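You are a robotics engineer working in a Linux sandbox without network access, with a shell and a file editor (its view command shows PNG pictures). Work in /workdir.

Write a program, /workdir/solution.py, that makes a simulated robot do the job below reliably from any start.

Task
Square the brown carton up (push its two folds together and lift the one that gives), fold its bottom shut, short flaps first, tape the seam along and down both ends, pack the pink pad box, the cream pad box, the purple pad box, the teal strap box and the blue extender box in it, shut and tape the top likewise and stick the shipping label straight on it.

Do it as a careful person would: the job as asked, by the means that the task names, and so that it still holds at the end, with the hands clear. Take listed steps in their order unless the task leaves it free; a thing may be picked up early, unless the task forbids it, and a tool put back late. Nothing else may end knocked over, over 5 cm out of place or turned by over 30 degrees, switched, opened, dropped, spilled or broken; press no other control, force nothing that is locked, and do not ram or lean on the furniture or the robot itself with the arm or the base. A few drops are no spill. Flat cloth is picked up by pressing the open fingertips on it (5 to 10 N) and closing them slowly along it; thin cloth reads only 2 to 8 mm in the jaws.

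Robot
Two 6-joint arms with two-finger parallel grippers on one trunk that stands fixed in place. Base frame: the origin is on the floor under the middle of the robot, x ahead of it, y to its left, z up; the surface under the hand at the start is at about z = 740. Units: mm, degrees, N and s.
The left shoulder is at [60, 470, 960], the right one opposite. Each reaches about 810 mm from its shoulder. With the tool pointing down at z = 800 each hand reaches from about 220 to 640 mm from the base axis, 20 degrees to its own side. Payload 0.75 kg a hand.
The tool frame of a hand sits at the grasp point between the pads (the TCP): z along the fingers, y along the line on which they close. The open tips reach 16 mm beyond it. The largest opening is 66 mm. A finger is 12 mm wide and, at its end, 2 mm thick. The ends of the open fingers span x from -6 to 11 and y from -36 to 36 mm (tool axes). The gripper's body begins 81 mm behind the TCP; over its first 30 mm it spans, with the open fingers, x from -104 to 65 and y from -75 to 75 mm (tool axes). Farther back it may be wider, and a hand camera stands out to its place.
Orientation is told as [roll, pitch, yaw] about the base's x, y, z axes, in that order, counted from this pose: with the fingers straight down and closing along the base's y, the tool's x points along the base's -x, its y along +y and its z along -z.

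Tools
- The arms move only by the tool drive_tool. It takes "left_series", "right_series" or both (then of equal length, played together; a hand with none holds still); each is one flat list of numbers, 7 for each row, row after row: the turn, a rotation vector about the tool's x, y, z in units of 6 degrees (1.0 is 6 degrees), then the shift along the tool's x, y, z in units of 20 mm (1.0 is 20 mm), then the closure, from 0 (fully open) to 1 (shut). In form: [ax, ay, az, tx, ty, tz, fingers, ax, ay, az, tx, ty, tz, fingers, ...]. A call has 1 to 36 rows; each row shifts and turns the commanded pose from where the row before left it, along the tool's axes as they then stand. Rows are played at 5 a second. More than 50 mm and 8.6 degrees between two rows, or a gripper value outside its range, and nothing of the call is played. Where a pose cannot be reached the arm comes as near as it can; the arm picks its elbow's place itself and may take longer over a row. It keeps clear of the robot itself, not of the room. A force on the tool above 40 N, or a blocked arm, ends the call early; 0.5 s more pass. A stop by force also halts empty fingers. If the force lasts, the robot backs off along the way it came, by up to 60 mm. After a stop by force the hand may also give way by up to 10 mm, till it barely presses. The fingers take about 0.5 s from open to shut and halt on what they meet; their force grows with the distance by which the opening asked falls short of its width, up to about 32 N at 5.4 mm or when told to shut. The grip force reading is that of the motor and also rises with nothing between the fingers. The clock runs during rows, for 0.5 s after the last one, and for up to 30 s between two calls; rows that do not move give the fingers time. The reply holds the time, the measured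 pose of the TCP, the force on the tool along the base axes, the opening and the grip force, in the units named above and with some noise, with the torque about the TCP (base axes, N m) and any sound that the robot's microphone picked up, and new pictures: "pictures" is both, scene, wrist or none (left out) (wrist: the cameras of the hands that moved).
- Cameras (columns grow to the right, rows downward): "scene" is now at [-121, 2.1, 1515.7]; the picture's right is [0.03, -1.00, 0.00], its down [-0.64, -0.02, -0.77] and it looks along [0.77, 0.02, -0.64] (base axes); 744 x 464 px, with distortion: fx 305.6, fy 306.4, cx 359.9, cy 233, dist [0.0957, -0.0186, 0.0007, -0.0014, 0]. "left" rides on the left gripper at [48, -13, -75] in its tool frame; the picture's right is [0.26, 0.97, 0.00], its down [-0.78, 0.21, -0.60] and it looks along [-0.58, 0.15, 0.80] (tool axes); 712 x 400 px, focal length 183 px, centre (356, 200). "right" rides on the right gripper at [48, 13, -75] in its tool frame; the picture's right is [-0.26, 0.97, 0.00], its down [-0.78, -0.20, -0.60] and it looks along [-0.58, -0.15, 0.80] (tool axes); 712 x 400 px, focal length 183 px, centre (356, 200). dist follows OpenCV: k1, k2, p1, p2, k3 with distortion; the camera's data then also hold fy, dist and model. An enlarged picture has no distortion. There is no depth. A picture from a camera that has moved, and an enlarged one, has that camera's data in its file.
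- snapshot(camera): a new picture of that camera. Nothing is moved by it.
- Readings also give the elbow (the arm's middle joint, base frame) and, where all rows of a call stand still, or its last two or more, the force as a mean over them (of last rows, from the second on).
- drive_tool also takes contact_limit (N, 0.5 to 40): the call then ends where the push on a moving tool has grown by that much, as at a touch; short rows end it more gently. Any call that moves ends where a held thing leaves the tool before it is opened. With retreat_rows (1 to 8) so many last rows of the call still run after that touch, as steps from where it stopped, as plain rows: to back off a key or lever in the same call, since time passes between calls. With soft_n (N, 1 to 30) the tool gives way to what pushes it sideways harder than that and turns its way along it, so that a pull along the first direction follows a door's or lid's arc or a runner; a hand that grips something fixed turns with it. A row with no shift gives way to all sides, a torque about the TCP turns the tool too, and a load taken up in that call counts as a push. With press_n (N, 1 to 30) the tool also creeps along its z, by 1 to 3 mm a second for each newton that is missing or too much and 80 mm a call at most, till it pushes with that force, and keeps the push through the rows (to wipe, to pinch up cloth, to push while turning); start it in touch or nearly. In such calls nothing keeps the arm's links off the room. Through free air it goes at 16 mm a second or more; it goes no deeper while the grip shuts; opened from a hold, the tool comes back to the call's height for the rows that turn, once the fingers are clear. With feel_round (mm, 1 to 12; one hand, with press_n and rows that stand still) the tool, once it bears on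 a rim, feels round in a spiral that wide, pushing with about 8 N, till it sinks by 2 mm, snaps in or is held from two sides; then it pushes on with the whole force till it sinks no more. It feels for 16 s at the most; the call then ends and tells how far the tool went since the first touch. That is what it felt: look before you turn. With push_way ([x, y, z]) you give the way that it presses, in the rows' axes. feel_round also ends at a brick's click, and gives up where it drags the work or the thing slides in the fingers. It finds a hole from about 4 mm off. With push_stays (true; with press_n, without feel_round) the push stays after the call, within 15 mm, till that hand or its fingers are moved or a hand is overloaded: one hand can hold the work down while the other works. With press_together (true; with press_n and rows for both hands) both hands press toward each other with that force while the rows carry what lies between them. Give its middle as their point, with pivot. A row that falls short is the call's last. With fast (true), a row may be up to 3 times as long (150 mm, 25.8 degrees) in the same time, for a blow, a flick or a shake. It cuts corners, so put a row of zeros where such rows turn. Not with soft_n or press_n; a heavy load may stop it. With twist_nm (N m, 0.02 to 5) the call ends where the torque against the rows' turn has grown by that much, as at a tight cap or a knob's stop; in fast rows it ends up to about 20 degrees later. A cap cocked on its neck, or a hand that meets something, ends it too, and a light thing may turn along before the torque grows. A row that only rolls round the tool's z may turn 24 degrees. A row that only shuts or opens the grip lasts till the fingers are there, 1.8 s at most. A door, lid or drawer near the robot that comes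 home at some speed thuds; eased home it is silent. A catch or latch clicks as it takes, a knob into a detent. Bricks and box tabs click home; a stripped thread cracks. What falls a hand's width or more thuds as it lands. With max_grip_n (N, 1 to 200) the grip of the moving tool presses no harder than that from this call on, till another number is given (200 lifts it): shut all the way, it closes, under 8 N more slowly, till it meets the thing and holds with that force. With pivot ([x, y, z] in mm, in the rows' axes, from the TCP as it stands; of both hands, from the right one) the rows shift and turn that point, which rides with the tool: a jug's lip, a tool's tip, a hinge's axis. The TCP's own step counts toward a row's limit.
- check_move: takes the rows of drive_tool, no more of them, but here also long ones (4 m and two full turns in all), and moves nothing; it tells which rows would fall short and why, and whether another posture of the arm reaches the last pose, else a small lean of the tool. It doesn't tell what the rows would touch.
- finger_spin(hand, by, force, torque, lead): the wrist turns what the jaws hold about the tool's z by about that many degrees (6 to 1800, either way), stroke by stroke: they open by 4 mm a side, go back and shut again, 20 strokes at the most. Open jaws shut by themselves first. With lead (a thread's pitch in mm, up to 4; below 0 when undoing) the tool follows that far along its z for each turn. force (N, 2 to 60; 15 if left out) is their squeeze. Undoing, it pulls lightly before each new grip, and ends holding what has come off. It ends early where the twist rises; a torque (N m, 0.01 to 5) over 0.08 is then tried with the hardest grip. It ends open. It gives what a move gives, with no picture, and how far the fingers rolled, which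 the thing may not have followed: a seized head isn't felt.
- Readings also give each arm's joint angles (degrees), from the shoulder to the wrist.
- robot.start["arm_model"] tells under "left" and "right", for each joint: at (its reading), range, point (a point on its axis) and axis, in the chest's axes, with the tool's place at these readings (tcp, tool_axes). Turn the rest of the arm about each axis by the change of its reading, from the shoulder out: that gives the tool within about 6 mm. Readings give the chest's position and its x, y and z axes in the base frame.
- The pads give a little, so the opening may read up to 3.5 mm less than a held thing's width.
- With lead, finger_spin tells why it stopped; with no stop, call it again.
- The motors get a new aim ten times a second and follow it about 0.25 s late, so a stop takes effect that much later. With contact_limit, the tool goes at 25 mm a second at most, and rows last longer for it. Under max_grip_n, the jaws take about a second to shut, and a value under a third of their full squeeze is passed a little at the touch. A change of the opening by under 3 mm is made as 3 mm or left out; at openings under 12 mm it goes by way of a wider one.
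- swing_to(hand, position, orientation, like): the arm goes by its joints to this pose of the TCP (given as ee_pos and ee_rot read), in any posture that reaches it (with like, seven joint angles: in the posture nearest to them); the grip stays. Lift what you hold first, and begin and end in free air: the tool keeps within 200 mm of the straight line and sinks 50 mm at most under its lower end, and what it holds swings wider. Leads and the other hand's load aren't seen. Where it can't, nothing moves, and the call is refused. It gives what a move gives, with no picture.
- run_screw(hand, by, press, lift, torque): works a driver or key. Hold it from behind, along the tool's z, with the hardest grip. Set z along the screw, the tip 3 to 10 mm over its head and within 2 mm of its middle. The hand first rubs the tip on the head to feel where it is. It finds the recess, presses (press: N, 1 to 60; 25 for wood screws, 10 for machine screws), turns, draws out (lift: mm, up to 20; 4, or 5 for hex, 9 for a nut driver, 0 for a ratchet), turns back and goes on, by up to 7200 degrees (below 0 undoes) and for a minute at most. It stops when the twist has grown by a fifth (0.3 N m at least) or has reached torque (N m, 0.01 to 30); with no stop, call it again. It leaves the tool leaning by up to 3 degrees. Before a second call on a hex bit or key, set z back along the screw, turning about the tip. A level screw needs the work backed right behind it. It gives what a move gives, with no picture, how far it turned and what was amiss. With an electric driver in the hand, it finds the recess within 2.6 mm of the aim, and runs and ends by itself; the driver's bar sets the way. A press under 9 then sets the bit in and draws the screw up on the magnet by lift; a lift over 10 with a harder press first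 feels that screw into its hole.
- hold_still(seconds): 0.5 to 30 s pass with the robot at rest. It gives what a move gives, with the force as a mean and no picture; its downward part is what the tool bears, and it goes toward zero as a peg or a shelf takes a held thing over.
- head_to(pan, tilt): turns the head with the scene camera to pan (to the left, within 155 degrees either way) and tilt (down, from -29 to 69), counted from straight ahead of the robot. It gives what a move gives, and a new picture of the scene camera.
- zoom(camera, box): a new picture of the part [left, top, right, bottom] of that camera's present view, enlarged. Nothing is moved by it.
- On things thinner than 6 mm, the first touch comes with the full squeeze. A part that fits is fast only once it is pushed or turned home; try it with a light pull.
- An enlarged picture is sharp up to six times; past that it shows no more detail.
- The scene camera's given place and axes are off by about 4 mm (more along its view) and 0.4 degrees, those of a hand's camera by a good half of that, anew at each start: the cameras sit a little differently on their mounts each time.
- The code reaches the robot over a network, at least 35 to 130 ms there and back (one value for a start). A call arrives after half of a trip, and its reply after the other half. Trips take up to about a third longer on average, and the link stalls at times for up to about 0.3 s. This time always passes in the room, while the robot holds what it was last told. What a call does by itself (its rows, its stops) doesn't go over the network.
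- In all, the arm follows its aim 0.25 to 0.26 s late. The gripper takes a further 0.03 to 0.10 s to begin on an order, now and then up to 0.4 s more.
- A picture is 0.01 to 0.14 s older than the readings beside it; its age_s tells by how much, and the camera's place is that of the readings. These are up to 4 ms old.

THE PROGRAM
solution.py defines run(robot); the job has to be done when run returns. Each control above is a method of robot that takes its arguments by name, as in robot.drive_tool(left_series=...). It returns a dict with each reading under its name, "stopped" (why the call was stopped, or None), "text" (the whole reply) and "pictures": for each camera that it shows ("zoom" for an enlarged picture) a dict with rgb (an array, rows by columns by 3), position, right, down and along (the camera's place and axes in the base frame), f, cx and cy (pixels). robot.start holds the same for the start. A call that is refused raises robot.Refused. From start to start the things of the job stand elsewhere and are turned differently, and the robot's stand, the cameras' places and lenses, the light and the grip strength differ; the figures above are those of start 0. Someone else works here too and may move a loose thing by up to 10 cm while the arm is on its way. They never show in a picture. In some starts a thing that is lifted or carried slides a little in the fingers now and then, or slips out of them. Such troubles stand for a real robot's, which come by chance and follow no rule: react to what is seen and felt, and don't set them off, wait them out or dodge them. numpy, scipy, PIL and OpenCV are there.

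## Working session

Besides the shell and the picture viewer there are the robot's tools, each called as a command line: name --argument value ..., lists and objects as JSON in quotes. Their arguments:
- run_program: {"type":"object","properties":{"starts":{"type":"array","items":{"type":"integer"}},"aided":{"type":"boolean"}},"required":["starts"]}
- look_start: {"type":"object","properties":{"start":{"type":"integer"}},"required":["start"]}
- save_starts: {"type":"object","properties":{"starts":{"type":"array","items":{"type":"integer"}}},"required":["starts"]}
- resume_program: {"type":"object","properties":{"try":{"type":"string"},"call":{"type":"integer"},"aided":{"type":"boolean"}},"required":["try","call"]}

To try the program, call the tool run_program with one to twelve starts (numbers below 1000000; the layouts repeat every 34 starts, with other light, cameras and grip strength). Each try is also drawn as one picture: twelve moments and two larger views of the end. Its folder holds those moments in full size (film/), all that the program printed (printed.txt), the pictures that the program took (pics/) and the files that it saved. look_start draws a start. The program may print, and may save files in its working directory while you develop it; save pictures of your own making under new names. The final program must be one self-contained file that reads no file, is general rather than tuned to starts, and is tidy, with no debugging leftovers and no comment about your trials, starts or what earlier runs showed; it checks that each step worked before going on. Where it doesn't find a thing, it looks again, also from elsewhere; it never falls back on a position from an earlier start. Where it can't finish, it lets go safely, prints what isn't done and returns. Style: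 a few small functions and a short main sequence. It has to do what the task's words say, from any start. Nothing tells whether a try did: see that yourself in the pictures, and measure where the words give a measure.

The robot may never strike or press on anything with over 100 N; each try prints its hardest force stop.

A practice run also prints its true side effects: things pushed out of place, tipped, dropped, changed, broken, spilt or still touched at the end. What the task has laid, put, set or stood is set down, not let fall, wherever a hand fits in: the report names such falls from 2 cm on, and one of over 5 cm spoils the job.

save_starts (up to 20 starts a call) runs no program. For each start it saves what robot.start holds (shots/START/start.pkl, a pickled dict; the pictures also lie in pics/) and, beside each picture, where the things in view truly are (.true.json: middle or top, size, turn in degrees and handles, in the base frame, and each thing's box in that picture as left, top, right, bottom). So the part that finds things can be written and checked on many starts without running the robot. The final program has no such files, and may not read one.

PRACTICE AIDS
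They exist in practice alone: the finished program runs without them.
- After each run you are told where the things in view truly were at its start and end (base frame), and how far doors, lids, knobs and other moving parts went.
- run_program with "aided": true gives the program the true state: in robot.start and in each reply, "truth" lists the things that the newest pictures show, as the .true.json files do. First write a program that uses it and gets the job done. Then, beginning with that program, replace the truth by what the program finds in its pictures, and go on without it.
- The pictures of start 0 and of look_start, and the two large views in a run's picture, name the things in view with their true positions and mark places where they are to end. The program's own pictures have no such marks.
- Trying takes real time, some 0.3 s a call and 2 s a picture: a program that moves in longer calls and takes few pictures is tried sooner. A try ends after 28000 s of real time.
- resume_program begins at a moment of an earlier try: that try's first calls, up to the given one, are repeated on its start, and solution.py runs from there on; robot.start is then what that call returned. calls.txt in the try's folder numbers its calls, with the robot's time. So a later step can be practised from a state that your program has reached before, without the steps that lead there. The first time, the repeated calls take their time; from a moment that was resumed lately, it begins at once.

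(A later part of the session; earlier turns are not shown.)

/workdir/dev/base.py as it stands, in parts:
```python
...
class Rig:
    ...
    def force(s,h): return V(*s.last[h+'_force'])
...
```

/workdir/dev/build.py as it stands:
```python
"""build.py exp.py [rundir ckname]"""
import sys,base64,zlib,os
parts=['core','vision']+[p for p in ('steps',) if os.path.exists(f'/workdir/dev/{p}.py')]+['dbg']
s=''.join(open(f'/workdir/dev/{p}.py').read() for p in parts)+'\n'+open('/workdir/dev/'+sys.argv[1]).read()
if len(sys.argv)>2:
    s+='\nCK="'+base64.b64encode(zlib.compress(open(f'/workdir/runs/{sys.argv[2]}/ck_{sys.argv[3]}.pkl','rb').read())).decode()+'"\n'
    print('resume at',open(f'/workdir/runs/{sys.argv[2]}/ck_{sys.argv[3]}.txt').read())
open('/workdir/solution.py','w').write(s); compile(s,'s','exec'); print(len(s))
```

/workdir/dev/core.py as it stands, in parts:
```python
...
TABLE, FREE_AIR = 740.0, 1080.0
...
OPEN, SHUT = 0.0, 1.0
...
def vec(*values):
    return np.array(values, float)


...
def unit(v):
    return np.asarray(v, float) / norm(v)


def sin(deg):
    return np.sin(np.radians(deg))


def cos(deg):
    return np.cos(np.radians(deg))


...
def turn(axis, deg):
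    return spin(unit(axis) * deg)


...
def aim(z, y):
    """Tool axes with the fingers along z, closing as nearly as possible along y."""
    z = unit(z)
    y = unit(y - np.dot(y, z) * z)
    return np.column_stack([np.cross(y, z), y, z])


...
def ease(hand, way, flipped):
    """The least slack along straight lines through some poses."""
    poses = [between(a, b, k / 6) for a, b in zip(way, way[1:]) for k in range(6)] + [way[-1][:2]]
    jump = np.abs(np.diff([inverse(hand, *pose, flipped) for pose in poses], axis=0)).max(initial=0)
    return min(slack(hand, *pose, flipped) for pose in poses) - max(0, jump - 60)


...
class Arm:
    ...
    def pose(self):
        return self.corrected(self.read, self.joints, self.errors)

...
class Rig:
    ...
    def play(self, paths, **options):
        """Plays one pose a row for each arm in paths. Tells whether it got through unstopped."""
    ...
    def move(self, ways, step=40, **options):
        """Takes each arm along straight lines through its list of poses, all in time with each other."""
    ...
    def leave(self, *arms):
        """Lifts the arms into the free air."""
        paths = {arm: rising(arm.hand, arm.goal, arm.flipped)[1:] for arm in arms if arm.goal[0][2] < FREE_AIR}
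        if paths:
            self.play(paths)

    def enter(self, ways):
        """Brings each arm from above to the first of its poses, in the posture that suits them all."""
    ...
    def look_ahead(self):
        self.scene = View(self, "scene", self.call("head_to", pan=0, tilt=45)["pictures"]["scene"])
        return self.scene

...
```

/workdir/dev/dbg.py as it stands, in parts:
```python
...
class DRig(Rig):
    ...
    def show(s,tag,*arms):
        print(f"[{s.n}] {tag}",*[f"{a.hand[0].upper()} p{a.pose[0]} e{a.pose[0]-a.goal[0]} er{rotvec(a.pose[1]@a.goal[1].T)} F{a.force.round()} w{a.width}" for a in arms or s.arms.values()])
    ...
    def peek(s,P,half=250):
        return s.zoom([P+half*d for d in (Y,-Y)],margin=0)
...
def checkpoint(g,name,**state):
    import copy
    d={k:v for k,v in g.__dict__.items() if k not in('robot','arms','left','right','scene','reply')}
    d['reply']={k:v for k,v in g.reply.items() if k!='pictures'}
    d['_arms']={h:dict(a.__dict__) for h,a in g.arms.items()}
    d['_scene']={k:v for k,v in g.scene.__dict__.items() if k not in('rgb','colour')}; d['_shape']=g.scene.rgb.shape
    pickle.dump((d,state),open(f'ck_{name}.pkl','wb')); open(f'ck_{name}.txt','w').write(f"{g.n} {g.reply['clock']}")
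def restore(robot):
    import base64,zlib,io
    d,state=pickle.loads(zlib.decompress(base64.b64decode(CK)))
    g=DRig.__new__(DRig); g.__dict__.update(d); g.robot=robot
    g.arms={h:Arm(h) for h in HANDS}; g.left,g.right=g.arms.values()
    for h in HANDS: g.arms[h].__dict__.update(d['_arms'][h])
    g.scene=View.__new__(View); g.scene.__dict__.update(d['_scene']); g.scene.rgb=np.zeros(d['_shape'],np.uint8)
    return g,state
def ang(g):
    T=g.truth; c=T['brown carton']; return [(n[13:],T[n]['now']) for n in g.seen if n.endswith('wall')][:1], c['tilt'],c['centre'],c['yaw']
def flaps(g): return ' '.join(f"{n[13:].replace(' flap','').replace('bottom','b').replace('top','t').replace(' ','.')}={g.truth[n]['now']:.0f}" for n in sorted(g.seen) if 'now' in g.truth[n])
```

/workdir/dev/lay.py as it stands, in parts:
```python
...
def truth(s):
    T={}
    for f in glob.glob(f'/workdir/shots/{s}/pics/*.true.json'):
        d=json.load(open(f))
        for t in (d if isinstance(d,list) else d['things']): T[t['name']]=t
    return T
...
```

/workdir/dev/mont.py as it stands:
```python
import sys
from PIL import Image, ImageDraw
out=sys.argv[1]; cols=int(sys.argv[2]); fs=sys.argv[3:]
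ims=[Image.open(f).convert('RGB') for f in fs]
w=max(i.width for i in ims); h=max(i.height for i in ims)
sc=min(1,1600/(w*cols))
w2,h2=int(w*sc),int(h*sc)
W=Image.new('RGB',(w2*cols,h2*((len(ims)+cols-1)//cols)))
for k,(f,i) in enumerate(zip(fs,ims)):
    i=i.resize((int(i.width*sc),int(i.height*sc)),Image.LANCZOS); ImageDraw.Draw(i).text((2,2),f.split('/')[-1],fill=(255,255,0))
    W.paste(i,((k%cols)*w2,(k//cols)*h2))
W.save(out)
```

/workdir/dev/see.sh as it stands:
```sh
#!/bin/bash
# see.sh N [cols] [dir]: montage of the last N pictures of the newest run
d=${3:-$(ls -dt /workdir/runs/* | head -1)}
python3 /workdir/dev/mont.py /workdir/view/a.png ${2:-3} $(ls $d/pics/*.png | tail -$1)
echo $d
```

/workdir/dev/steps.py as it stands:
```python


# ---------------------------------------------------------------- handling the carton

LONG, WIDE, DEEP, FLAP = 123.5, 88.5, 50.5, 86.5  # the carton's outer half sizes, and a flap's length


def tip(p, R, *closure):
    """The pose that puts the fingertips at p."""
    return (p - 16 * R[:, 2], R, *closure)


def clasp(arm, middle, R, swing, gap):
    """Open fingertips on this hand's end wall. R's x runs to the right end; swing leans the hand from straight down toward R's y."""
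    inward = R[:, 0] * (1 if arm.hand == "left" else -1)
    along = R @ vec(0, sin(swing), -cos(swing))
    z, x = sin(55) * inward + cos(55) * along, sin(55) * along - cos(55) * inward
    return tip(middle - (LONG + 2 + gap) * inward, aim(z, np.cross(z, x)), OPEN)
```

resume_program --try "019_start6" --call 50 --aided true

```text
start 6: the program ran to its end; ended at 121 s after 23 calls; force stops 0; side effects: order carton right is still touched; order carton left is still touched; picture: runs/023_start6/film.png
truly, at the start (base frame, mm): brown carton middle [420.0, -65.0, 742.0], turned -90.0 degrees; pink pad box middle [493.0, 284.0, 767.0], turned 3.0 degrees; brown carton inside top [375.0, -65.0, 828.0], turned -90.0 degrees; cream pad box middle [348.0, 282.0, 767.0], turned -2.0 degrees; purple pad box middle [538.0, 198.0, 767.0], turned 1.0 degrees; teal strap box middle [415.0, 197.0, 764.0], turned 4.0 degrees; blue extender box middle [303.0, 196.0, 764.0], turned -3.0 degrees; shipping label middle [654.0, -275.0, 815.0], turned -90.0 degrees; goods board middle [423.0, 240.0, 744.0], turned -89.0 degrees; brown carton left bottom flap middle [330.0, -30.0, 749.0], turned to 0.0 degrees (shut 90.0, open 0.0); brown carton front bottom flap middle [326.0, -65.0, 742.0], turned to 0.0 degrees (shut 90.0, open 0.0); brown carton left wall middle [420.0, -30.0, 749.0], turned to 2.0 degrees (shut 90.0, open 0.0); brown carton back bottom flap middle [326.0, -235.0, 752.0], turned to 0.0 degrees (shut 90.0, open 0.0); brown carton back wall middle [420.0, -235.0, 752.0], turned to 178.0 degrees (shut 90.0, open 0.0); brown carton left top flap middle [510.0, -30.0, 749.0], turned to 0.0 degrees (shut 90.0, open 0.0); brown carton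 front top flap middle [514.0, -65.0, 742.0], turned to 0.0 degrees (shut 90.0, open 0.0)
truly, at the end (base frame, mm): brown carton middle [434.0, -139.0, 742.0], turned -97.0 degrees; pink pad box middle [493.0, 284.0, 767.0], turned 3.0 degrees; cream pad box middle [348.0, 282.0, 767.0], turned -2.0 degrees; purple pad box middle [538.0, 198.0, 767.0], turned 1.0 degrees; teal strap box middle [415.0, 197.0, 764.0], turned 4.0 degrees; blue extender box middle [303.0, 196.0, 764.0], turned -3.0 degrees; shipping label middle [654.0, -275.0, 815.0], turned -90.0 degrees; brown carton left wall middle [450.0, -16.0, 829.0], turned to 91.7 degrees (shut 90.0, open 0.0); brown carton right wall middle [419.0, -257.0, 829.0], turned to 91.6 degrees (shut 90.0, open 0.0); brown carton right top flap middle [508.0, -269.0, 829.0], turned to 0.0 degrees (shut 90.0, open 0.0); brown carton left top flap middle [539.0, -27.0, 829.0], turned to -0.0 degrees (shut 90.0, open 0.0); brown carton left bottom flap middle [361.0, -5.0, 829.0], turned to 1.3 degrees (shut 90.0, open 0.0); brown carton right bottom flap middle [330.0, -246.0, 829.0], turned to -0.0 degrees (shut 90.0, open 0.0); brown carton back wall middle [435.0, -134.0, 915.0], turned to 88.4 degrees (shut 90.0, open 0.0); brown carton front top flap middle [527.0, -151.0, 742.0], turned to 0.1 degrees (shut 90.0, open 0.0); brown carton back top flap middle [528.0, -146.0, 915.0], turned to 0.0 degrees (shut 90.0, open 0.0)
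truly, parts that move: brown carton left bottom flap turns from 90 (shut) to 0 (open) degrees: 0 at the start, 0 to 1.3 on the way, 1.3 at the end; brown carton front bottom flap turns from 90 (shut) to 0 (open) degrees: 0 at the start, 0 to 0 on the way, 0 at the end; brown carton left wall turns from 90 (shut) to 0 (open) degrees: 2 at the start, 2 to 91.7 on the way, 91.7 at the end; brown carton back bottom flap turns from 90 (shut) to 0 (open) degrees: 0 at the start, -0.6 to 0 on the way, -0.5 at the end; brown carton back wall turns from 90 (shut) to 0 (open) degrees: 178 at the start, 88.4 to 178 on the way, 88.4 at the end; brown carton left top flap turns from 90 (shut) to 0 (open) degrees: 0 at the start, 0 to 0 on the way, -0 at the end; brown carton front top flap turns from 90 (shut) to 0 (open) degrees: 0 at the start, 0 to 0.1 on the way, 0.1 at the end; brown carton right wall turns from 90 (shut) to 0 (open) degrees: 88.5 at the start, 88.5 to 91.6 on the way, 91.6 at the end
5 [440.8  -2.3 835.2] e[-1.2 -1.   1.5] F[-9. 11.  6.] [ 419.3 -286.9  835. ] e[2.3 0.5 1.2] F[-7. -3.  7.] 742.0 0
 up [438.9  -2.9 850.9] e[-3.1 -1.6 -2.9] F[  8. -11. -11.] [ 416.7 -286.2  852.4] e[-0.3  1.2 -1.4] F[  4.  -1. -10.] 742.0 0
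-6 [447.5  -6.1 833.1] e[ 6.5  6.1 -0.6] F[-9. 19.  7.] [ 423.1 -283.1  832. ] e[ 5.2 -6.7 -1.8] F[ -7. -10.   4.] 742.0 0
 up [447.2  -5.5 846.5] e[ 6.1  6.8 -7.3] F[ 10.  -4. -12.] [ 420.9 -282.3  851.2] e[ 3.  -5.8 -2.6] F[  5.  -4. -13.] 742.0 0
-12 [451.8  -5.9 828.9] e[11.2 12.3 -4.9] F[-10.  25.   8.] [ 427.5 -282.9  832.2] e[  9.  -12.4  -1.5] F[ -8. -17.   6.] 742.0 0
 up [452.6  -5.1 843.3] e[ 12.1  13.1 -10.5] F[ 11.   3. -11.] [ 424.3 -281.3  849.6] e[  5.8 -10.8  -4.2] F[  5. -12. -12.] 742.0 0
-18 [457.4  -5.4 823.6] e[ 17.3  18.8 -10.2] F[-9. 31.  8.] [ 429.6 -281.9  831.3] e[ 10.6 -17.5  -2.4] F[ -9. -23.   6.] 742.0 0
 up [459.2  -4.7 839. ] e[ 19.1  19.5 -14.7] F[ 13.   6. -12.] [ 427.3 -280.4  849.8] e[  8.3 -15.9  -3.9] F[  5. -19. -13.] 742.0 0
-24 [463.9  -4.9 822.2] e[ 24.4  25.3 -11.6] F[-9. 34.  6.] [ 431.1 -280.3  828.9] e[ 11.6 -21.8  -4.9] F[-10. -26.   9.] 742.0 0
 up [464.5  -3.9 835.3] e[ 25.   26.3 -18.4] F[ 13.  10. -14.] [ 430.8 -279.2  847.3] e[ 11.3 -20.7  -6.4] F[  4. -22. -12.] 742.0 0
```

```bash
cd /workdir && dev/see.sh 3 3
```

```text
/workdir/runs/023_start6
```

View /workdir/view/a.png

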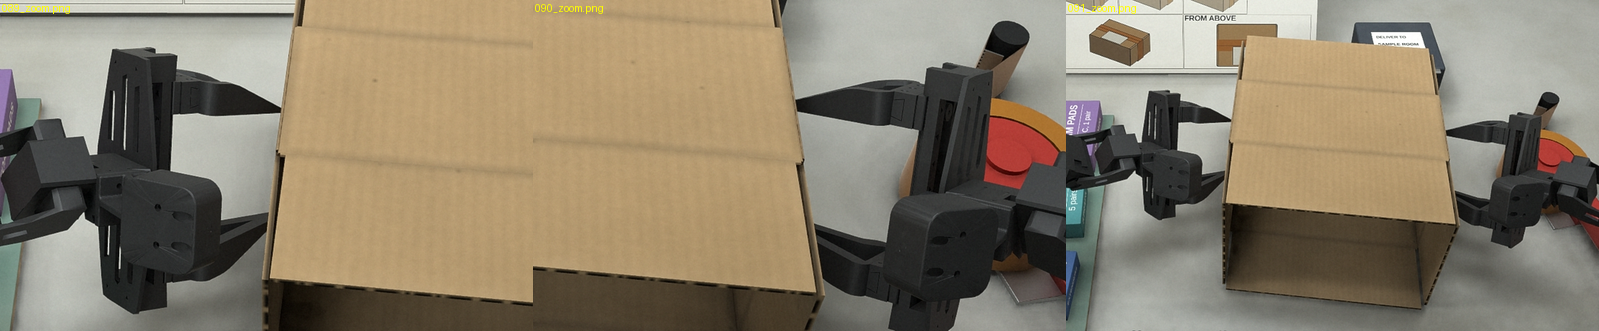

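```bash
cd /workdir
cat > dev/e12.py <<'EOF'
def run(robot):
    g,st=restore(robot); L,Rt=g.left,g.right
    M=vec(437,-145,TABLE+125); R0=turn(Z,-95); arms=(L,Rt)
    def cl(arm,mid,al,gap,c):
        inward = R0[:, 0] * (1 if arm.hand == "left" else -1); along=-Z
        z, x = sin(al) * inward + cos(al) * along, sin(al) * along - cos(al) * inward
        return tip(mid - (LONG + 2 + gap) * inward, aim(z, np.cross(z, x)), c)
    g.enter({a:[cl(a,M,60,25,0),cl(a,M,90,0,0)] for a in arms}); g.look_ahead()
    def st(t): print(t,*[f"{a.pose[0]} e{a.pose[0]-a.goal[0]} F{a.force.round()}" for a in arms],g.truth['brown carton']['centre'][2],g.truth['brown carton']['tilt'])
    for al,c,h in ((90,0,0),(90,1,0),(75,1,0),(55,1,0),(40,1,10),(25,1,25),(15,1,30),(25,0,25)):
        m=M+h*Z
        g.move({a:[cl(a,m,al,10,c)] for a in arms},step=10)
        g.move({a:[cl(a,m,al,-10,c)] for a in arms},step=4)
        g.move({a:[cl(a,m+18*Z,al,-10,c)] for a in arms},step=3); st((al,c))
        g.move({a:[cl(a,m,al,-10,c),cl(a,m,al,10,c)] for a in arms},step=5)
EOF
python3 dev/build.py e12.py 019_start6 sq
```

```text
resume at 50 83.8
34503
```

resume_program --try "019_start6" --call 50 --aided true

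```text
start 6: the program ran to its end; ended at 152 s after 37 calls; force stops 0; side effects: none; picture: runs/024_start6/film.png
truly, at the start (base frame, mm): brown carton middle [420.0, -65.0, 742.0], turned -90.0 degrees; pink pad box middle [493.0, 284.0, 767.0], turned 3.0 degrees; brown carton inside top [375.0, -65.0, 828.0], turned -90.0 degrees; cream pad box middle [348.0, 282.0, 767.0], turned -2.0 degrees; purple pad box middle [538.0, 198.0, 767.0], turned 1.0 degrees; teal strap box middle [415.0, 197.0, 764.0], turned 4.0 degrees; blue extender box middle [303.0, 196.0, 764.0], turned -3.0 degrees; shipping label middle [654.0, -275.0, 815.0], turned -90.0 degrees; goods board middle [423.0, 240.0, 744.0], turned -89.0 degrees; brown carton left bottom flap middle [330.0, -30.0, 749.0], turned to 0.0 degrees (shut 90.0, open 0.0); brown carton front bottom flap middle [326.0, -65.0, 742.0], turned to 0.0 degrees (shut 90.0, open 0.0); brown carton left wall middle [420.0, -30.0, 749.0], turned to 2.0 degrees (shut 90.0, open 0.0); brown carton back bottom flap middle [326.0, -235.0, 752.0], turned to 0.0 degrees (shut 90.0, open 0.0); brown carton back wall middle [420.0, -235.0, 752.0], turned to 178.0 degrees (shut 90.0, open 0.0); brown carton left top flap middle [510.0, -30.0, 749.0], turned to 0.0 degrees (shut 90.0, open 0.0); brown carton front top flap middle [514.0, -65.0, 742.0], turned to 0.0 degrees (shut 90.0, open 0.0)
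truly, at the end (base frame, mm): brown carton middle [464.0, -10.0, 742.0], turned -97.0 degrees; pink pad box middle [493.0, 284.0, 767.0], turned 3.0 degrees; brown carton inside top [420.0, -4.0, 828.0], turned -97.0 degrees; cream pad box middle [348.0, 282.0, 767.0], turned -2.0 degrees; purple pad box middle [538.0, 198.0, 767.0], turned 1.0 degrees; teal strap box middle [415.0, 197.0, 764.0], turned 4.0 degrees; blue extender box middle [303.0, 196.0, 764.0], turned -3.0 degrees; shipping label middle [654.0, -275.0, 815.0], turned -90.0 degrees; brown carton left wall middle [472.0, 58.0, 811.0], turned to 51.3 degrees (shut 90.0, open 0.0); brown carton back wall middle [452.0, -115.0, 878.0], turned to 128.7 degrees (shut 90.0, open 0.0); brown carton left bottom flap middle [383.0, 68.0, 811.0], turned to 1.3 degrees (shut 90.0, open 0.0); brown carton back bottom flap middle [359.0, -104.0, 879.0], turned to -0.5 degrees (shut 90.0, open 0.0); brown carton right wall middle [444.0, -183.0, 809.0], turned to 51.3 degrees (shut 90.0, open 0.0); brown carton left top flap middle [562.0, 48.0, 811.0], turned to 0.0 degrees (shut 90.0, open 0.0); brown carton right bottom flap middle [354.0, -172.0, 809.0], turned to -0.0 degrees (shut 90.0, open 0.0); brown carton back top flap middle [545.0, -126.0, 878.0], turned to 0.0 degrees (shut 90.0, open 0.0)
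truly, parts that move: brown carton left bottom flap turns from 90 (shut) to 0 (open) degrees: 0 at the start, 0 to 1.3 on the way, 1.3 at the end; brown carton front bottom flap turns from 90 (shut) to 0 (open) degrees: 0 at the start, 0 to 0.7 on the way, 0.7 at the end; brown carton left wall turns from 90 (shut) to 0 (open) degrees: 2 at the start, 2 to 89.7 on the way, 51.3 at the end; brown carton back bottom flap turns from 90 (shut) to 0 (open) degrees: 0 at the start, -0.6 to 0 on the way, -0.5 at the end; brown carton back wall turns from 90 (shut) to 0 (open) degrees: 178 at the start, 90.4 to 178 on the way, 128.7 at the end; brown carton left top flap turns from 90 (shut) to 0 (open) degrees: 0 at the start, 0 to 0 on the way, 0 at the end; brown carton front top flap turns from 90 (shut) to 0 (open) degrees: 0 at the start, 0 to 0 on the way, 0 at the end; brown carton right wall turns from 90 (shut) to 0 (open) degrees: 88.5 at the start, 51.3 to 89.7 on the way, 51.3 at the end
(90, 0) [457.8  -4.2 871.3] e[  9.3   9.8 -11.7] F[ 14.   4. -13.] [ 429.9 -285.4  881. ] e[ 4.4 -9.4 -2. ] F[  9. -14. -11.] 752.0 2
(90, 1) [458.8  -4.  874.5] e[10.4 10.  -8.5] F[ 16.   0. -13.] [ 430.2 -284.   880.2] e[ 4.7 -8.  -2.8] F[  7. -10. -11.] 753.0 2
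(75, 1) [458.6  -5.7 878. ] e[10.2  8.9 -9.2] F[ 16.  -2. -11.] [ 429.9 -284.2  884.5] e[ 4.3 -8.8 -2.6] F[  8. -11.  -9.] 757.0 3
(55, 1) [449.6 -14.9 889.4] e[ 1.3  2.  -2.8] F[-3.  3. -8.] [ 426.9 -274.2  891.2] e[ 1.1 -1.1 -0.9] F[ 0. -2. -9.] 764.0 11
(40, 1) [458.3 -12.7 907.6] e[10.3  7.   2.3] F[-2.  9. -5.] [ 429.9 -276.8  903.3] e[ 3.9 -6.5 -1.9] F[-0. -7. -9.] 749.0 4
(25, 1) [449.4 -23.8 929.7] e[ 1.7 -0.6  7.2] F[-14.  15.  -7.] [ 427.9 -267.9  922.6] e[ 1.6 -1.1  0.1] F[ 0.  0. -7.] 742.0 0
(15, 1) [441.3 -19.5 927.8] e[-6.1  6.3 -0.6] F[  8. -10.  -2.] [ 428.1 -263.8  929.6] e[1.5 0.4 1.1] F[ 0.  0. -7.] 742.0 0
(25, 0) [448.3 -23.6 920.8] e[ 0.7 -0.4 -1.7] F[-8.  8. -7.] [ 427.8 -266.9  922.6] e[ 1.5 -0.1  0.1] F[ 1. -0. -7.] 742.0 0
```

```bash
cd /workdir && cat > dev/e12.py <<'EOF'
def run(robot):
    g,st=restore(robot); L,Rt=g.left,g.right
    M=vec(437,-145,TABLE+100); R0=turn(Z,-95); arms=(L,Rt)
    def cl(arm,mid,al,sw,gap,c=0):
        inward = R0[:, 0] * (1 if arm.hand == "left" else -1); along=R0@vec(0,sin(sw),-cos(sw))
        z, x = sin(al) * inward + cos(al) * along, sin(al) * along - cos(al) * inward
        return tip(mid - (LONG + 2 + gap) * inward, aim(z, np.cross(z, x)), c)
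    g.enter({a:[cl(a,M,60,0,25,0),cl(a,M,90,0,0)] for a in arms}); g.look_ahead()
    def st(t):
        n=[n for n in g.seen if n.endswith('wall')][0]
        print(t,*[f"{a.pose[0]} e{a.pose[0]-a.goal[0]}" for a in arms],n[13:],g.truth[n]['centre'],g.truth[n]['now'])
    st('0')
    for al,sw in ((55,0),(65,0),(75,0),(90,0),(90,55),(75,55),(65,55),(55,55),(45,0)):
        m=M
        g.move({a:[cl(a,m,al,sw,10)] for a in arms},step=10)
        g.move({a:[cl(a,m,al,sw,-10)] for a in arms},step=4)
        g.move({a:[cl(a,m+18*Z,al,sw,-10)] for a in arms},step=3); st((al,sw))
        g.move({a:[cl(a,m,al,sw,-10),cl(a,m,al,sw,10)] for a in arms},step=5)
EOF
python3 dev/build.py e12.py 019_start6 sq
```

```text
resume at 50 83.8
34559
```

resume_program --try "019_start6" --call 50 --aided true

```text
start 6: the program ran to its end; ended at 148 s after 41 calls; force stops 0; side effects: order carton right is still touched; order carton left is still touched; picture: runs/025_start6/film.png
truly, at the start (base frame, mm): brown carton middle [420.0, -65.0, 742.0], turned -90.0 degrees; pink pad box middle [493.0, 284.0, 767.0], turned 3.0 degrees; brown carton inside top [375.0, -65.0, 828.0], turned -90.0 degrees; cream pad box middle [348.0, 282.0, 767.0], turned -2.0 degrees; purple pad box middle [538.0, 198.0, 767.0], turned 1.0 degrees; teal strap box middle [415.0, 197.0, 764.0], turned 4.0 degrees; blue extender box middle [303.0, 196.0, 764.0], turned -3.0 degrees; shipping label middle [654.0, -275.0, 815.0], turned -90.0 degrees; goods board middle [423.0, 240.0, 744.0], turned -89.0 degrees; brown carton left bottom flap middle [330.0, -30.0, 749.0], turned to 0.0 degrees (shut 90.0, open 0.0); brown carton front bottom flap middle [326.0, -65.0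, 742.0], turned to 0.0 degrees (shut 90.0, open 0.0); brown carton left wall middle [420.0, -30.0, 749.0], turned to 2.0 degrees (shut 90.0, open 0.0); brown carton back bottom flap middle [326.0, -235.0, 752.0], turned to 0.0 degrees (shut 90.0, open 0.0); brown carton back wall middle [420.0, -235.0, 752.0], turned to 178.0 degrees (shut 90.0, open 0.0); brown carton left top flap middle [510.0, -30.0, 749.0], turned to 0.0 degrees (shut 90.0, open 0.0); brown carton front top flap middle [514.0, -65.0, 742.0], turned to 0.0 degrees (shut 90.0, open 0.0)
truly, at the end (base frame, mm): brown carton middle [434.0, -180.0, 756.0], turned -94.0 degrees; pink pad box middle [493.0, 284.0, 767.0], turned 3.0 degrees; cream pad box middle [348.0, 282.0, 767.0], turned -2.0 degrees; purple pad box middle [538.0, 198.0, 767.0], turned 1.0 degrees; teal strap box middle [415.0, 197.0, 764.0], turned 4.0 degrees; blue extender box middle [303.0, 196.0, 764.0], turned -3.0 degrees; shipping label middle [654.0, -275.0, 815.0], turned -90.0 degrees; brown carton left wall middle [446.0, -32.0, 852.0], turned to 116.1 degrees (shut 90.0, open 0.0); brown carton right wall middle [427.0, -273.0, 825.0], turned to 116.1 degrees (shut 90.0, open 0.0); brown carton left bottom flap middle [356.0, -26.0, 853.0], turned to 1.2 degrees (shut 90.0, open 0.0); brown carton right bottom flap middle [338.0, -266.0, 824.0], turned to -0.0 degrees (shut 90.0, open 0.0); brown carton right top flap middle [517.0, -280.0, 824.0], turned to 0.1 degrees (shut 90.0, open 0.0); brown carton left top flap middle [535.0, -39.0, 852.0], turned to -0.0 degrees (shut 90.0, open 0.0); brown carton back wall middle [439.0, -125.0, 920.0], turned to 63.9 degrees (shut 90.0, open 0.0); brown carton back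 bottom flap middle [345.0, -118.0, 921.0], turned to -0.5 degrees (shut 90.0, open 0.0); brown carton back top flap middle [532.0, -132.0, 920.0], turned to 0.0 degrees (shut 90.0, open 0.0)
truly, parts that move: brown carton left bottom flap turns from 90 (shut) to 0 (open) degrees: 0 at the start, 0 to 1.3 on the way, 1.2 at the end; brown carton front bottom flap turns from 90 (shut) to 0 (open) degrees: 0 at the start, 0 to 1 on the way, 1 at the end; brown carton left wall turns from 90 (shut) to 0 (open) degrees: 2 at the start, 2 to 133.1 on the way, 116.1 at the end; brown carton back bottom flap turns from 90 (shut) to 0 (open) degrees: 0 at the start, -0.6 to 0 on the way, -0.5 at the end; brown carton back wall turns from 90 (shut) to 0 (open) degrees: 178 at the start, 46.9 to 178 on the way, 63.9 at the end; brown carton left top flap turns from 90 (shut) to 0 (open) degrees: 0 at the start, 0 to 0 on the way, -0 at the end; brown carton front top flap turns from 90 (shut) to 0 (open) degrees: 0 at the start, 0 to 0 on the way, 0 at the end; brown carton right wall turns from 90 (shut) to 0 (open) degrees: 88.5 at the start, 80 to 133.1 on the way, 116.1 at the end
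s far as the arm can: row 1 (row 1: joint 6 at its end (1 is at the shoulder); short by 8.0 mm and 4.0 degrees)']
  ! 76 ['left hand out of reach, approached as far as the arm can: row 1 (row 1: joint 6 at its end (1 is at the shoulder); short by 19.0 mm and 7.0 degrees)']
  ! 77 ['left hand out of reach, approached as far as the arm can: row 1 (row 1: joint 6 at its end (1 is at the shoulder); short by 19.0 mm and 5.0 degrees)']
  ! 78 ['left hand out of reach, approached as far as the arm can: row 1 (row 1: joint 6 at its end (1 is at the shoulder); short by 17.0 mm and 4.0 degrees)']
(75, 55) [462.7  -5.5 874.3] e[0. 0. 0.] [ 434.8 -286.3  879.9] e[0. 0. 0.] left wall [455.0, -22.0, 829.0] 88.5
  ! 79 ['left hand out of reach, approached as far as the arm can: row 1 (row 1: joint 6 at its end (1 is at the shoulder); short by 18.0 mm and 4.0 degrees)']
  ! 80 ['left hand out of reach, approached as far as the arm can: row 1 (row 1: joint 6 at its end (1 is at the shoulder); short by 17.0 mm and 6.0 degrees)']
  ! 81 ['left hand out of reach, approached as far as the arm can: row 1 (row 1: joint 6 at its end (1 is at the shoulder); short by 11.0 mm and 2.0 degrees)']
  ! 82 ['left hand out of reach, approached as far as the arm can: row 1 (row 1: joint 6 at its end (1 is at the shoulder); short by 8.0 mm and 2.0 degrees)']
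(65, 55) [473.2  -8.4 914.6] e[0. 0. 0.] [ 441.1 -289.3  904.8] e[0. 0. 0.] left wall [469.0, -26.0, 868.0] 92.3
  ! 83 ['left hand out of reach, approached as far as the arm can: row 1 (row 1: joint 6 at its end (1 is at the shoulder); short by 11.0 mm and 2.0 degrees)']
  ! 84 ['left hand out of reach, approached as far as the arm can: row 1 (row 1: joint 6 at its end (1 is at the shoulder); short by 16.0 mm and 4.0 degrees)']
  ! 85 ['left hand out of reach, approached as far as the arm can: row 1 (row 1: joint 6 at its end (1 is at the shoulder); short by 11.0 mm and 2.0 degrees)']
  ! 86 ['left hand out of reach, approached as far as the arm can: row 3 (row 3: joint 6 at its end (1 is at the shoulder); short by 5.0 mm and 1.0 degrees)']
(55, 55) [485.1  -9.8 978.9] e[0. 0. 0.] [ 442.  -285.6  930.8] e[0. 0. 0.] left wall [485.0, -32.0, 932.0] 103.9
  ! 87 ['left hand out of reach, approached as far as the arm can: row 1 (row 1: joint 6 at its end (1 is at the shoulder); short by 10.0 mm and 2.0 degrees)']
(45, 0) [434.4 -33.5 888.2] e[-13.6 -14.8  18.9] [ 425.8 -258.7  885.7] e[-0.1 12.7 16.4] left wall [445.0, -36.0, 917.0] 133.1
```

```bash
cd /workdir && grep -v '^  !' runs/025_start6/printed.txt | head -8; grep -c . runs/025_start6/printed.txt
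```

```text
0 [449.6  16.4 848.2] e[-1.7 -2.3  0.2] [ 423.1 -306.8  849.3] e[0.4 1.9 1.3] right wall [421.0, -267.0, 829.0] 88.5
(55, 0) [458.9  -6.5 858.2] e[10.7 10.4 -9. ] [ 430.  -282.6  863.6] e[ 4.2 -9.5 -3.5] left wall [444.0, -20.0, 829.0] 89.6
(65, 0) [458.3  -5.  857. ] e[10.  10.5 -7.8] [ 429.4 -283.1  859.6] e[ 3.7 -8.6 -5.2] right wall [424.0, -262.0, 831.0] 87.5
(75, 0) [457.3  -4.4 851.4] e[  8.9  10.2 -10.7] [ 429.5 -284.3  859. ] e[ 3.9 -8.9 -3.1] left wall [452.0, -20.0, 834.0] 80.9
(90, 0) [455.6  -2.8 847.7] e[  7.2  11.2 -10.3] [ 429.3 -284.1  856. ] e[ 3.8 -8.1 -2. ] right wall [430.0, -263.0, 843.0] 86.2
(90, 55) [456.    1.7 855. ] e[0. 0. 0.] [ 426.8 -291.1  850.2] e[0. 0. 0.] right wall [429.0, -263.0, 829.0] 88.4
(75, 55) [462.7  -5.5 874.3] e[0. 0. 0.] [ 434.8 -286.3  879.9] e[0. 0. 0.] left wall [455.0, -22.0, 829.0] 88.5
(65, 55) [473.2  -8.4 914.6] e[0. 0. 0.] [ 441.1 -289.3  904.8] e[0. 0. 0.] left wall [469.0, -26.0, 868.0] 92.3
26
```

```bash
cd /workdir && cat > dev/e12.py <<'EOF'
def run(robot):
    g,st=restore(robot); L,Rt=g.left,g.right
    M=vec(437,-145,TABLE+125); R0=turn(Z,-95); arms=(L,Rt)
    def cl(arm,mid,al,fl,gap,c=0):
        inward = R0[:, 0] * (1 if arm.hand == "left" else -1); along=-Z
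        z, x = sin(al) * inward + cos(al) * along, fl*(sin(al) * along - cos(al) * inward)
        return tip(mid - (LONG + 2 + gap) * inward, aim(z, np.cross(z, x)), c)
    g.look_ahead()
    def st(t):
        n=[n for n in g.seen if n.endswith('wall')][0]
        print(t,*[f"{a.pose[0][2]:.0f} e{a.pose[0]-a.goal[0]}" for a in arms],n[13:],g.truth[n]['centre'][2],g.truth[n]['now'],g.truth['brown carton']['centre'][2])
    for fl,als in ((1,(90,55,90,70,80,55)),(-1,(55,70,85,40))):
      g.enter({a:[cl(a,M,als[0],fl,25,0),cl(a,M,70,fl,0)] for a in arms})
      for al in als:
        m=M+(15*Z if fl<0 else 0)
        g.move({a:[cl(a,m,al,fl,10)] for a in arms},step=10)
        g.move({a:[cl(a,m,al,fl,-12)] for a in arms},step=4)
        g.move({a:[cl(a,m+25*Z,al,fl,-12)] for a in arms},step=3); st((al,fl))
        g.move({a:[cl(a,m,al,fl,-12),cl(a,m,al,fl,10)] for a in arms},step=5)
EOF
python3 dev/build.py e12.py 019_start6 sq
```

```text
resume at 50 83.8
34606
```

resume_program --try "019_start6" --call 50 --aided true

```text
start 6: the program ran to its end; ended at 187 s after 49 calls; force stops 0; side effects: none; picture: runs/026_start6/film.png
truly, at the start (base frame, mm): brown carton middle [420.0, -65.0, 742.0], turned -90.0 degrees; pink pad box middle [493.0, 284.0, 767.0], turned 3.0 degrees; brown carton inside top [375.0, -65.0, 828.0], turned -90.0 degrees; cream pad box middle [348.0, 282.0, 767.0], turned -2.0 degrees; purple pad box middle [538.0, 198.0, 767.0], turned 1.0 degrees; teal strap box middle [415.0, 197.0, 764.0], turned 4.0 degrees; blue extender box middle [303.0, 196.0, 764.0], turned -3.0 degrees; shipping label middle [654.0, -275.0, 815.0], turned -90.0 degrees; goods board middle [423.0, 240.0, 744.0], turned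 -89.0 degrees; brown carton left bottom flap middle [330.0, -30.0, 749.0], turned to 0.0 degrees (shut 90.0, open 0.0); brown carton front bottom flap middle [326.0, -65.0, 742.0], turned to 0.0 degrees (shut 90.0, open 0.0); brown carton left wall middle [420.0, -30.0, 749.0], turned to 2.0 degrees (shut 90.0, open 0.0); brown carton back bottom flap middle [326.0, -235.0, 752.0], turned to 0.0 degrees (shut 90.0, open 0.0); brown carton back wall middle [420.0, -235.0, 752.0], turned to 178.0 degrees (shut 90.0, open 0.0); brown carton left top flap middle [510.0, -30.0, 749.0], turned to 0.0 degrees (shut 90.0, open 0.0); brown carton front top flap middle [514.0, -65.0, 742.0], turned to 0.0 degrees (shut 90.0, open 0.0)
truly, at the end (base frame, mm): brown carton middle [495.0, -32.0, 742.0], turned -95.0 degrees; pink pad box middle [493.0, 284.0, 767.0], turned 3.0 degrees; brown carton inside top [451.0, -29.0, 828.0], turned -95.0 degrees; cream pad box middle [348.0, 282.0, 767.0], turned -2.0 degrees; purple pad box middle [538.0, 198.0, 767.0], turned 1.0 degrees; teal strap box middle [415.0, 197.0, 764.0], turned 4.0 degrees; blue extender box middle [303.0, 196.0, 764.0], turned -3.0 degrees; shipping label middle [654.0, -275.0, 815.0], turned -90.0 degrees; brown carton left bottom flap middle [411.0, 41.0, 810.0], turned to 1.4 degrees (shut 90.0, open 0.0); brown carton left wall middle [501.0, 35.0, 810.0], turned to 50.3 degrees (shut 90.0, open 0.0); brown carton right bottom flap middle [391.0, -199.0, 808.0], turned to 1.2 degrees (shut 90.0, open 0.0); brown carton right wall middle [481.0, -207.0, 808.0], turned to 50.3 degrees (shut 90.0, open 0.0); brown carton back bottom flap middle [393.0, -133.0, 877.0], turned to -0.5 degrees (shut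 90.0, open 0.0); brown carton back wall middle [486.0, -140.0, 876.0], turned to 129.7 degrees (shut 90.0, open 0.0); brown carton front bottom flap middle [402.0, -25.0, 742.0], turned to 0.6 degrees (shut 90.0, open 0.0); brown carton left top flap middle [591.0, 27.0, 810.0], turned to 0.0 degrees (shut 90.0, open 0.0)
truly, parts that move: brown carton left bottom flap turns from 90 (shut) to 0 (open) degrees: 0 at the start, 0 to 8.7 on the way, 1.4 at the end; brown carton front bottom flap turns from 90 (shut) to 0 (open) degrees: 0 at the start, -1.2 to 0.8 on the way, 0.6 at the end; brown carton left wall turns from 90 (shut) to 0 (open) degrees: 2 at the start, 2 to 89.7 on the way, 50.3 at the end; brown carton back bottom flap turns from 90 (shut) to 0 (open) degrees: 0 at the start, -0.6 to 0 on the way, -0.5 at the end; brown carton back wall turns from 90 (shut) to 0 (open) degrees: 178 at the start, 90.3 to 178 on the way, 129.7 at the end; brown carton left top flap turns from 90 (shut) to 0 (open) degrees: 0 at the start, 0 to 0 on the way, 0 at the end; brown carton front top flap turns from 90 (shut) to 0 (open) degrees: 0 at the start, 0 to 0 on the way, 0 at the end; brown carton right wall turns from 90 (shut) to 0 (open) degrees: 88.5 at the start, 49.3 to 89.7 on the way, 50.3 at the end
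(90, 1) 879 e[ 11.1  12.3 -11.4] 887 e[  5.4 -11.3  -3.3] right wall 849.0 87.3 759.0
(55, 1) 892 e[11.7 12.8 -7.3] 896 e[  2.1 -11.   -3.6] left wall 829.0 88.7 742.0
(90, 1) 879 e[ 12.2  12.5 -11.3] 888 e[  5.  -10.6  -1.5] right wall 852.0 87.0 760.0
(70, 1) 894 e[ 2.4  1.8 -1.9] 894 e[ 0.1 -0.8 -1.3] right wall 872.0 59.7 766.0
(80, 1) 884 e[11.2 11.7 -9.2] 889 e[ 5.1 -8.9 -3.9] left wall 838.0 78.6 755.0
(55, 1) 896 e[ 1.7  0.5 -2.8] 897 e[-0.5 -1.  -1.9] right wall 875.0 59.2 768.0
(55, -1) 914 e[-0.1  0.9 -0.4] 913 e[ 0.8 -0.2 -1. ] right wall 879.0 55.6 770.0
(70, -1) 908 e[ 1.8  0.8 -2.8] 909 e[ 1.5 -0.5 -1.4] right wall 875.0 54.3 769.0
(85, -1) 901 e[-1.7 -0.5 -5.6] 905 e[-2.   1.  -1.3] left wall 812.0 52.1 742.0
(40, -1) 915 e[ 0.5 -1.1 -2.1] 918 e[-0.4  0.9  0.6] left wall 811.0 51.0 742.0
```

```bash
cd /workdir
python3 - <<'EOF'
s=open('/workdir/dev/steps.py').read()
s=s.replace("z, x = sin(55) * inward + cos(55) * along, sin(55) * along - cos(55) * inward","z, x = sin(83) * inward + cos(83) * along, sin(83) * along - cos(83) * inward")
open('/workdir/dev/steps.py','w').write(s)
EOF
cat > dev/e11.py <<'EOF'
def run(robot):
    g,st=restore(robot); L,Rt=g.left,g.right
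    M=vec(437,-145,TABLE+88.5); arms=(L,Rt)
    W=vec(400,-150,TABLE+137)
    def at(k,lift,gap=-12):
        rho=90*k; m=M+(W-M)*k; m[2]=TABLE+137*sin(rho)+88.5*cos(rho)+lift
        R=turn(Z,-95+20*k)
        return {a:clasp(a,m+R@turn(X,-rho)@vec(0,0,33),R,90-rho,gap) for a in arms}
    P=[at(0,8),at(0,16)]+[at(k,25) for k in np.linspace(0,1,19)]+[at(1,15)]
    ways={a:[at(0,0,25)[a]]+[p[a] for p in P] for a in arms}
    print([(ease(a.hand,ways[a],False),ease(a.hand,ways[a],True)) for a in arms])
    g.enter(ways); g.show('pre')
    g.move({a:[at(0,0)[a]] for a in arms},step=6); g.show('sq'); g.look_ahead(); g.peek(M,330); print(ang(g))
    g.play({a:[p[a] for p in P] for a in arms}); g.show('turned'); print(ang(g)); g.peek(W,330)
    g.play({a:[at(1,l)[a] for l in (10,6,3,0,-2)] for a in arms}); g.show('down'); print(ang(g))
    g.move({a:[at(1,-2,8)[a],at(1,10,30)[a]] for a in arms},step=5)
    g.leave(*arms); g.peek(W,330); print(ang(g),flaps(g))
    checkpoint(g,'up',W=W)
EOF
python3 dev/build.py e11.py 019_start6 sq
```

```text
resume at 50 83.8
34539
```

resume_program --try "019_start6" --call 50 --aided true

```text
start 6: the program ran to its end; ended at 112 s after 13 calls; force stops 0; side effects: none; picture: runs/027_start6/film.png
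truly, at the start (base frame, mm): brown carton middle [420.0, -65.0, 742.0], turned -90.0 degrees; pink pad box middle [493.0, 284.0, 767.0], turned 3.0 degrees; brown carton inside top [375.0, -65.0, 828.0], turned -90.0 degrees; cream pad box middle [348.0, 282.0, 767.0], turned -2.0 degrees; purple pad box middle [538.0, 198.0, 767.0], turned 1.0 degrees; teal strap box middle [415.0, 197.0, 764.0], turned 4.0 degrees; blue extender box middle [303.0, 196.0, 764.0], turned -3.0 degrees; shipping label middle [654.0, -275.0, 815.0], turned -90.0 degrees; goods board middle [423.0, 240.0, 744.0], turned -89.0 degrees; brown carton left bottom flap middle [330.0, -30.0, 749.0], turned to 0.0 degrees (shut 90.0, open 0.0); brown carton front bottom flap middle [326.0, -65.0, 742.0], turned to 0.0 degrees (shut 90.0, open 0.0); brown carton left wall middle [420.0, -30.0, 749.0], turned to 2.0 degrees (shut 90.0, open 0.0); brown carton back bottom flap middle [326.0, -235.0, 752.0], turned to 0.0 degrees (shut 90.0, open 0.0); brown carton back wall middle [420.0, -235.0, 752.0], turned to 178.0 degrees (shut 90.0, open 0.0); brown carton left top flap middle [510.0, -30.0, 749.0], turned to 0.0 degrees (shut 90.0, open 0.0); brown carton front top flap middle [514.0, -65.0, 742.0], turned to 0.0 degrees (shut 90.0, open 0.0)
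truly, at the end (base frame, mm): brown carton middle [313.0, -172.0, 876.0], turned -73.0 degrees; pink pad box middle [493.0, 284.0, 767.0], turned 3.0 degrees; brown carton inside top [396.0, -147.0, 921.0], turned -73.0 degrees; cream pad box middle [348.0, 282.0, 767.0], turned -2.0 degrees; purple pad box middle [538.0, 198.0, 767.0], turned 1.0 degrees; teal strap box middle [415.0, 197.0, 764.0], turned 4.0 degrees; blue extender box middle [303.0, 196.0, 764.0], turned -3.0 degrees; shipping label middle [654.0, -275.0, 815.0], turned -90.0 degrees; brown carton right bottom flap middle [433.0, -267.0, 966.0], turned to -0.0 degrees (shut 90.0, open 0.0); brown carton left bottom flap middle [362.0, -34.0, 966.0], turned to 1.3 degrees (shut 90.0, open 0.0); brown carton front bottom flap middle [314.0, -172.0, 970.0], turned to 0.7 degrees (shut 90.0, open 0.0); brown carton right wall middle [433.0, -267.0, 876.0], turned to 87.5 degrees (shut 90.0, open 0.0); brown carton back bottom flap middle [482.0, -128.0, 970.0], turned to -0.6 degrees (shut 90.0, open 0.0); brown carton left wall middle [362.0, -33.0, 876.0], turned to 87.5 degrees (shut 90.0, open 0.0); brown carton back wall middle [482.0, -128.0, 876.0], turned to 92.5 degrees (shut 90.0, open 0.0); brown carton right top flap middle [433.0, -267.0, 787.0], turned to 0.0 degrees (shut 90.0, open 0.0)
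truly, parts that move: brown carton left bottom flap turns from 90 (shut) to 0 (open) degrees: 0 at the start, 0 to 1.3 on the way, 1.3 at the end; brown carton front bottom flap turns from 90 (shut) to 0 (open) degrees: 0 at the start, 0 to 0.7 on the way, 0.7 at the end; brown carton left wall turns from 90 (shut) to 0 (open) degrees: 2 at the start, 2 to 90.1 on the way, 87.5 at the end; brown carton back bottom flap turns from 90 (shut) to 0 (open) degrees: 0 at the start, -0.6 to 0 on the way, -0.6 at the end; brown carton back wall turns from 90 (shut) to 0 (open) degrees: 178 at the start, 89.9 to 178 on the way, 92.5 at the end; brown carton left top flap turns from 90 (shut) to 0 (open) degrees: 0 at the start, 0 to 0 on the way, -0 at the end; brown carton front top flap turns from 90 (shut) to 0 (open) degrees: 0 at the start, 0 to 0 on the way, 0 at the end; brown carton right wall turns from 90 (shut) to 0 (open) degrees: 88.5 at the start, 86.3 to 90.1 on the way, 87.5 at the end
[(np.float64(-304.08941069380114), np.float64(17.14467341547185)), (np.float64(-303.5385942307048), np.float64(10.623547347774789))]
[54] pre L p[447.5  19.3 862.4] e[-2.1 -1.6  0.9] er[-0.2 -0.2 -0.4] F[-11.   8.   7.] w66.0 R p[ 421.4 -309.6  864. ] e[0.9 0.9 2.5] er[ 0.2 -0.4  0.2] F[-6. -0.  6.] w65.5
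[55] sq L p[458.3  -5.4 862.4] e[12.  10.6  0.9] er[-0.  -0.   1.4] F[-12.  25.  10.] w65.8 R p[ 432.9 -286.   862.6] e[  9.1 -12.2   1.1] er[ 0.2 -0.5 -2.3] F[ -4. -16.   4.] w65.5
([('right wall', 90.1)], 0, [443.0, -144.0, 742.0], -96.0)
[58] turned L p[400.5 -12.1 889.2] e[ 2.1  4.4 -4.7] er[ 0.7 -0.2  0.2] F[-9. 18.  6.] w66.0 R p[ 473.4 -282.8  894. ] e[  8.  -16.4   0. ] er[-0.1 -0.7 -1.6] F[ -8. -15.   5.] w65.5
([('right wall', 86.9)], 90, [316.0, -174.0, 889.0], -73.0)
[60] down L p[400.3 -13.6 881.3] e[1.9 2.9 4.3] er[-0.5 -0.2  0. ] F[-14.  25.  12.] w66.0 R p[ 475.3 -283.6  879.4] e[ 10.  -17.1   2.4] er[-0.3 -0.8 -1.7] F[ -2. -19.   6.] w65.3
([('right wall', 86.3)], 90, [316.0, -175.0, 878.0], -73.0)
([('right wall', 87.5)], 90, [313.0, -172.0, 876.0], -73.0) back.b=-1 back.wall=92 front.b=1 left.b=1 left.wall=88 right.b=-0 right.t=0 right.wall=88
```

```bash
cd /workdir && dev/see.sh 3 3
```

```text
/workdir/runs/027_start6
```

View /workdir/view/a.png

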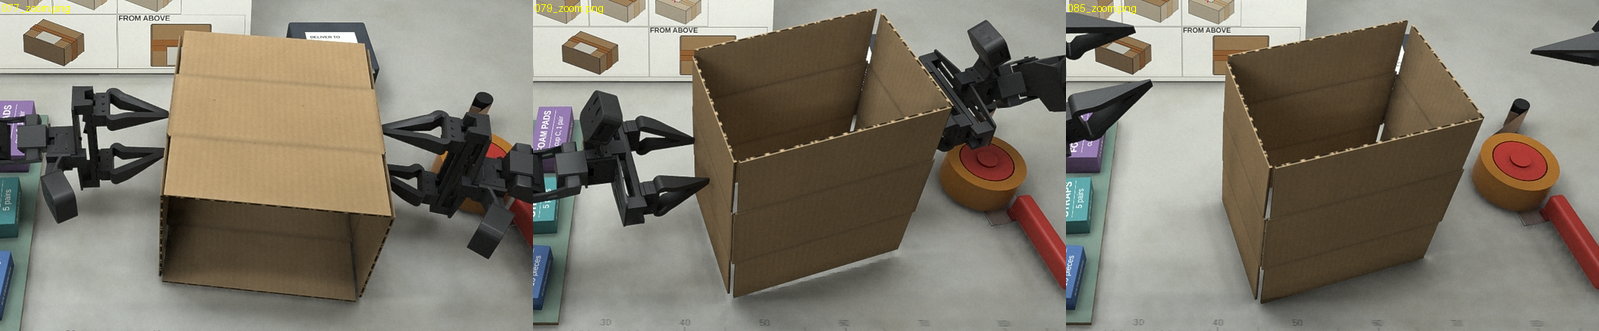

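```bash
cd /workdir
cat runs/027_start6/ck_up.txt; cat >> dev/steps.py <<'EOF'


def folding(hinge, inward, angle, reach, tilt, lean=np.zeros(3)):
    """Shut fingertips on the outside of a flap that has turned inward by angle."""
    along, outside = cos(angle) * Z + sin(angle) * inward, sin(angle) * Z - cos(angle) * inward
    z = unit(sin(tilt) * inward - cos(tilt) * Z - lean)
    return tip(hinge + reach * along + 6 * outside, aim(z, np.cross(z, inward)), SHUT)
EOF
cat > dev/e13.py <<'EOF'
def run(robot):
    g,st=restore(robot); L,Rt=g.left,g.right; arms=(L,Rt)
    M=vec(402,-150,TABLE+137); u=turn(Z,-73)@X; v=np.cross(Z,u)
    def short(a,ang,tilt=22):
        inw=u if a is L else -u
        return folding(M-120*inw+46.5*Z,inw,ang,55,tilt)
    ways={a:[short(a,t) for t in (-20,0,45,90,130)] for a in arms}
    print([(round(ease(a.hand,ways[a],False)),round(ease(a.hand,ways[a],True))) for a in arms])
    g.enter(ways); g.look_ahead()
    for top,back in ((90,30),(110,50),(125,60),(138,60)):
        g.play({a:[short(a,t) for t in np.arange(back-20 if top>90 else -15,top+.1,5)] for a in arms}); g.show(top); print(flaps(g))
        if top==138: g.peek(M+50*Z,250)
        g.play({a:[short(a,t) for t in np.arange(top,back-21,-10)] for a in arms}); print('  back',flaps(g),ang(g)[2:])
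    g.leave(*arms); g.peek(M+50*Z,250); print(flaps(g))
    checkpoint(g,'short',M=M)
    for a,inw in ((L,v),(Rt,-v)):
        lean=0.3*u*(1 if a is Rt else -1)
        way=[folding(M-85*inw+50.5*Z,inw,t,60,22,lean) for t in np.arange(-20,93,5)]
        print(round(ease(a.hand,way,False)),round(ease(a.hand,way,True)))
        g.enter({a:way}); g.play({a:way}); g.show('long',a); print(flaps(g),ang(g)[2:]); g.peek(M+50*Z,250)
        g.play({a:way[::-2][:8]}); g.leave(a); g.peek(M+50*Z,250); print(flaps(g),ang(g)[2:])
    checkpoint(g,'long',M=M)
EOF
python3 dev/build.py e13.py 027_start6 up
```

```text
63 111.5resume at 63 111.5
35219
```

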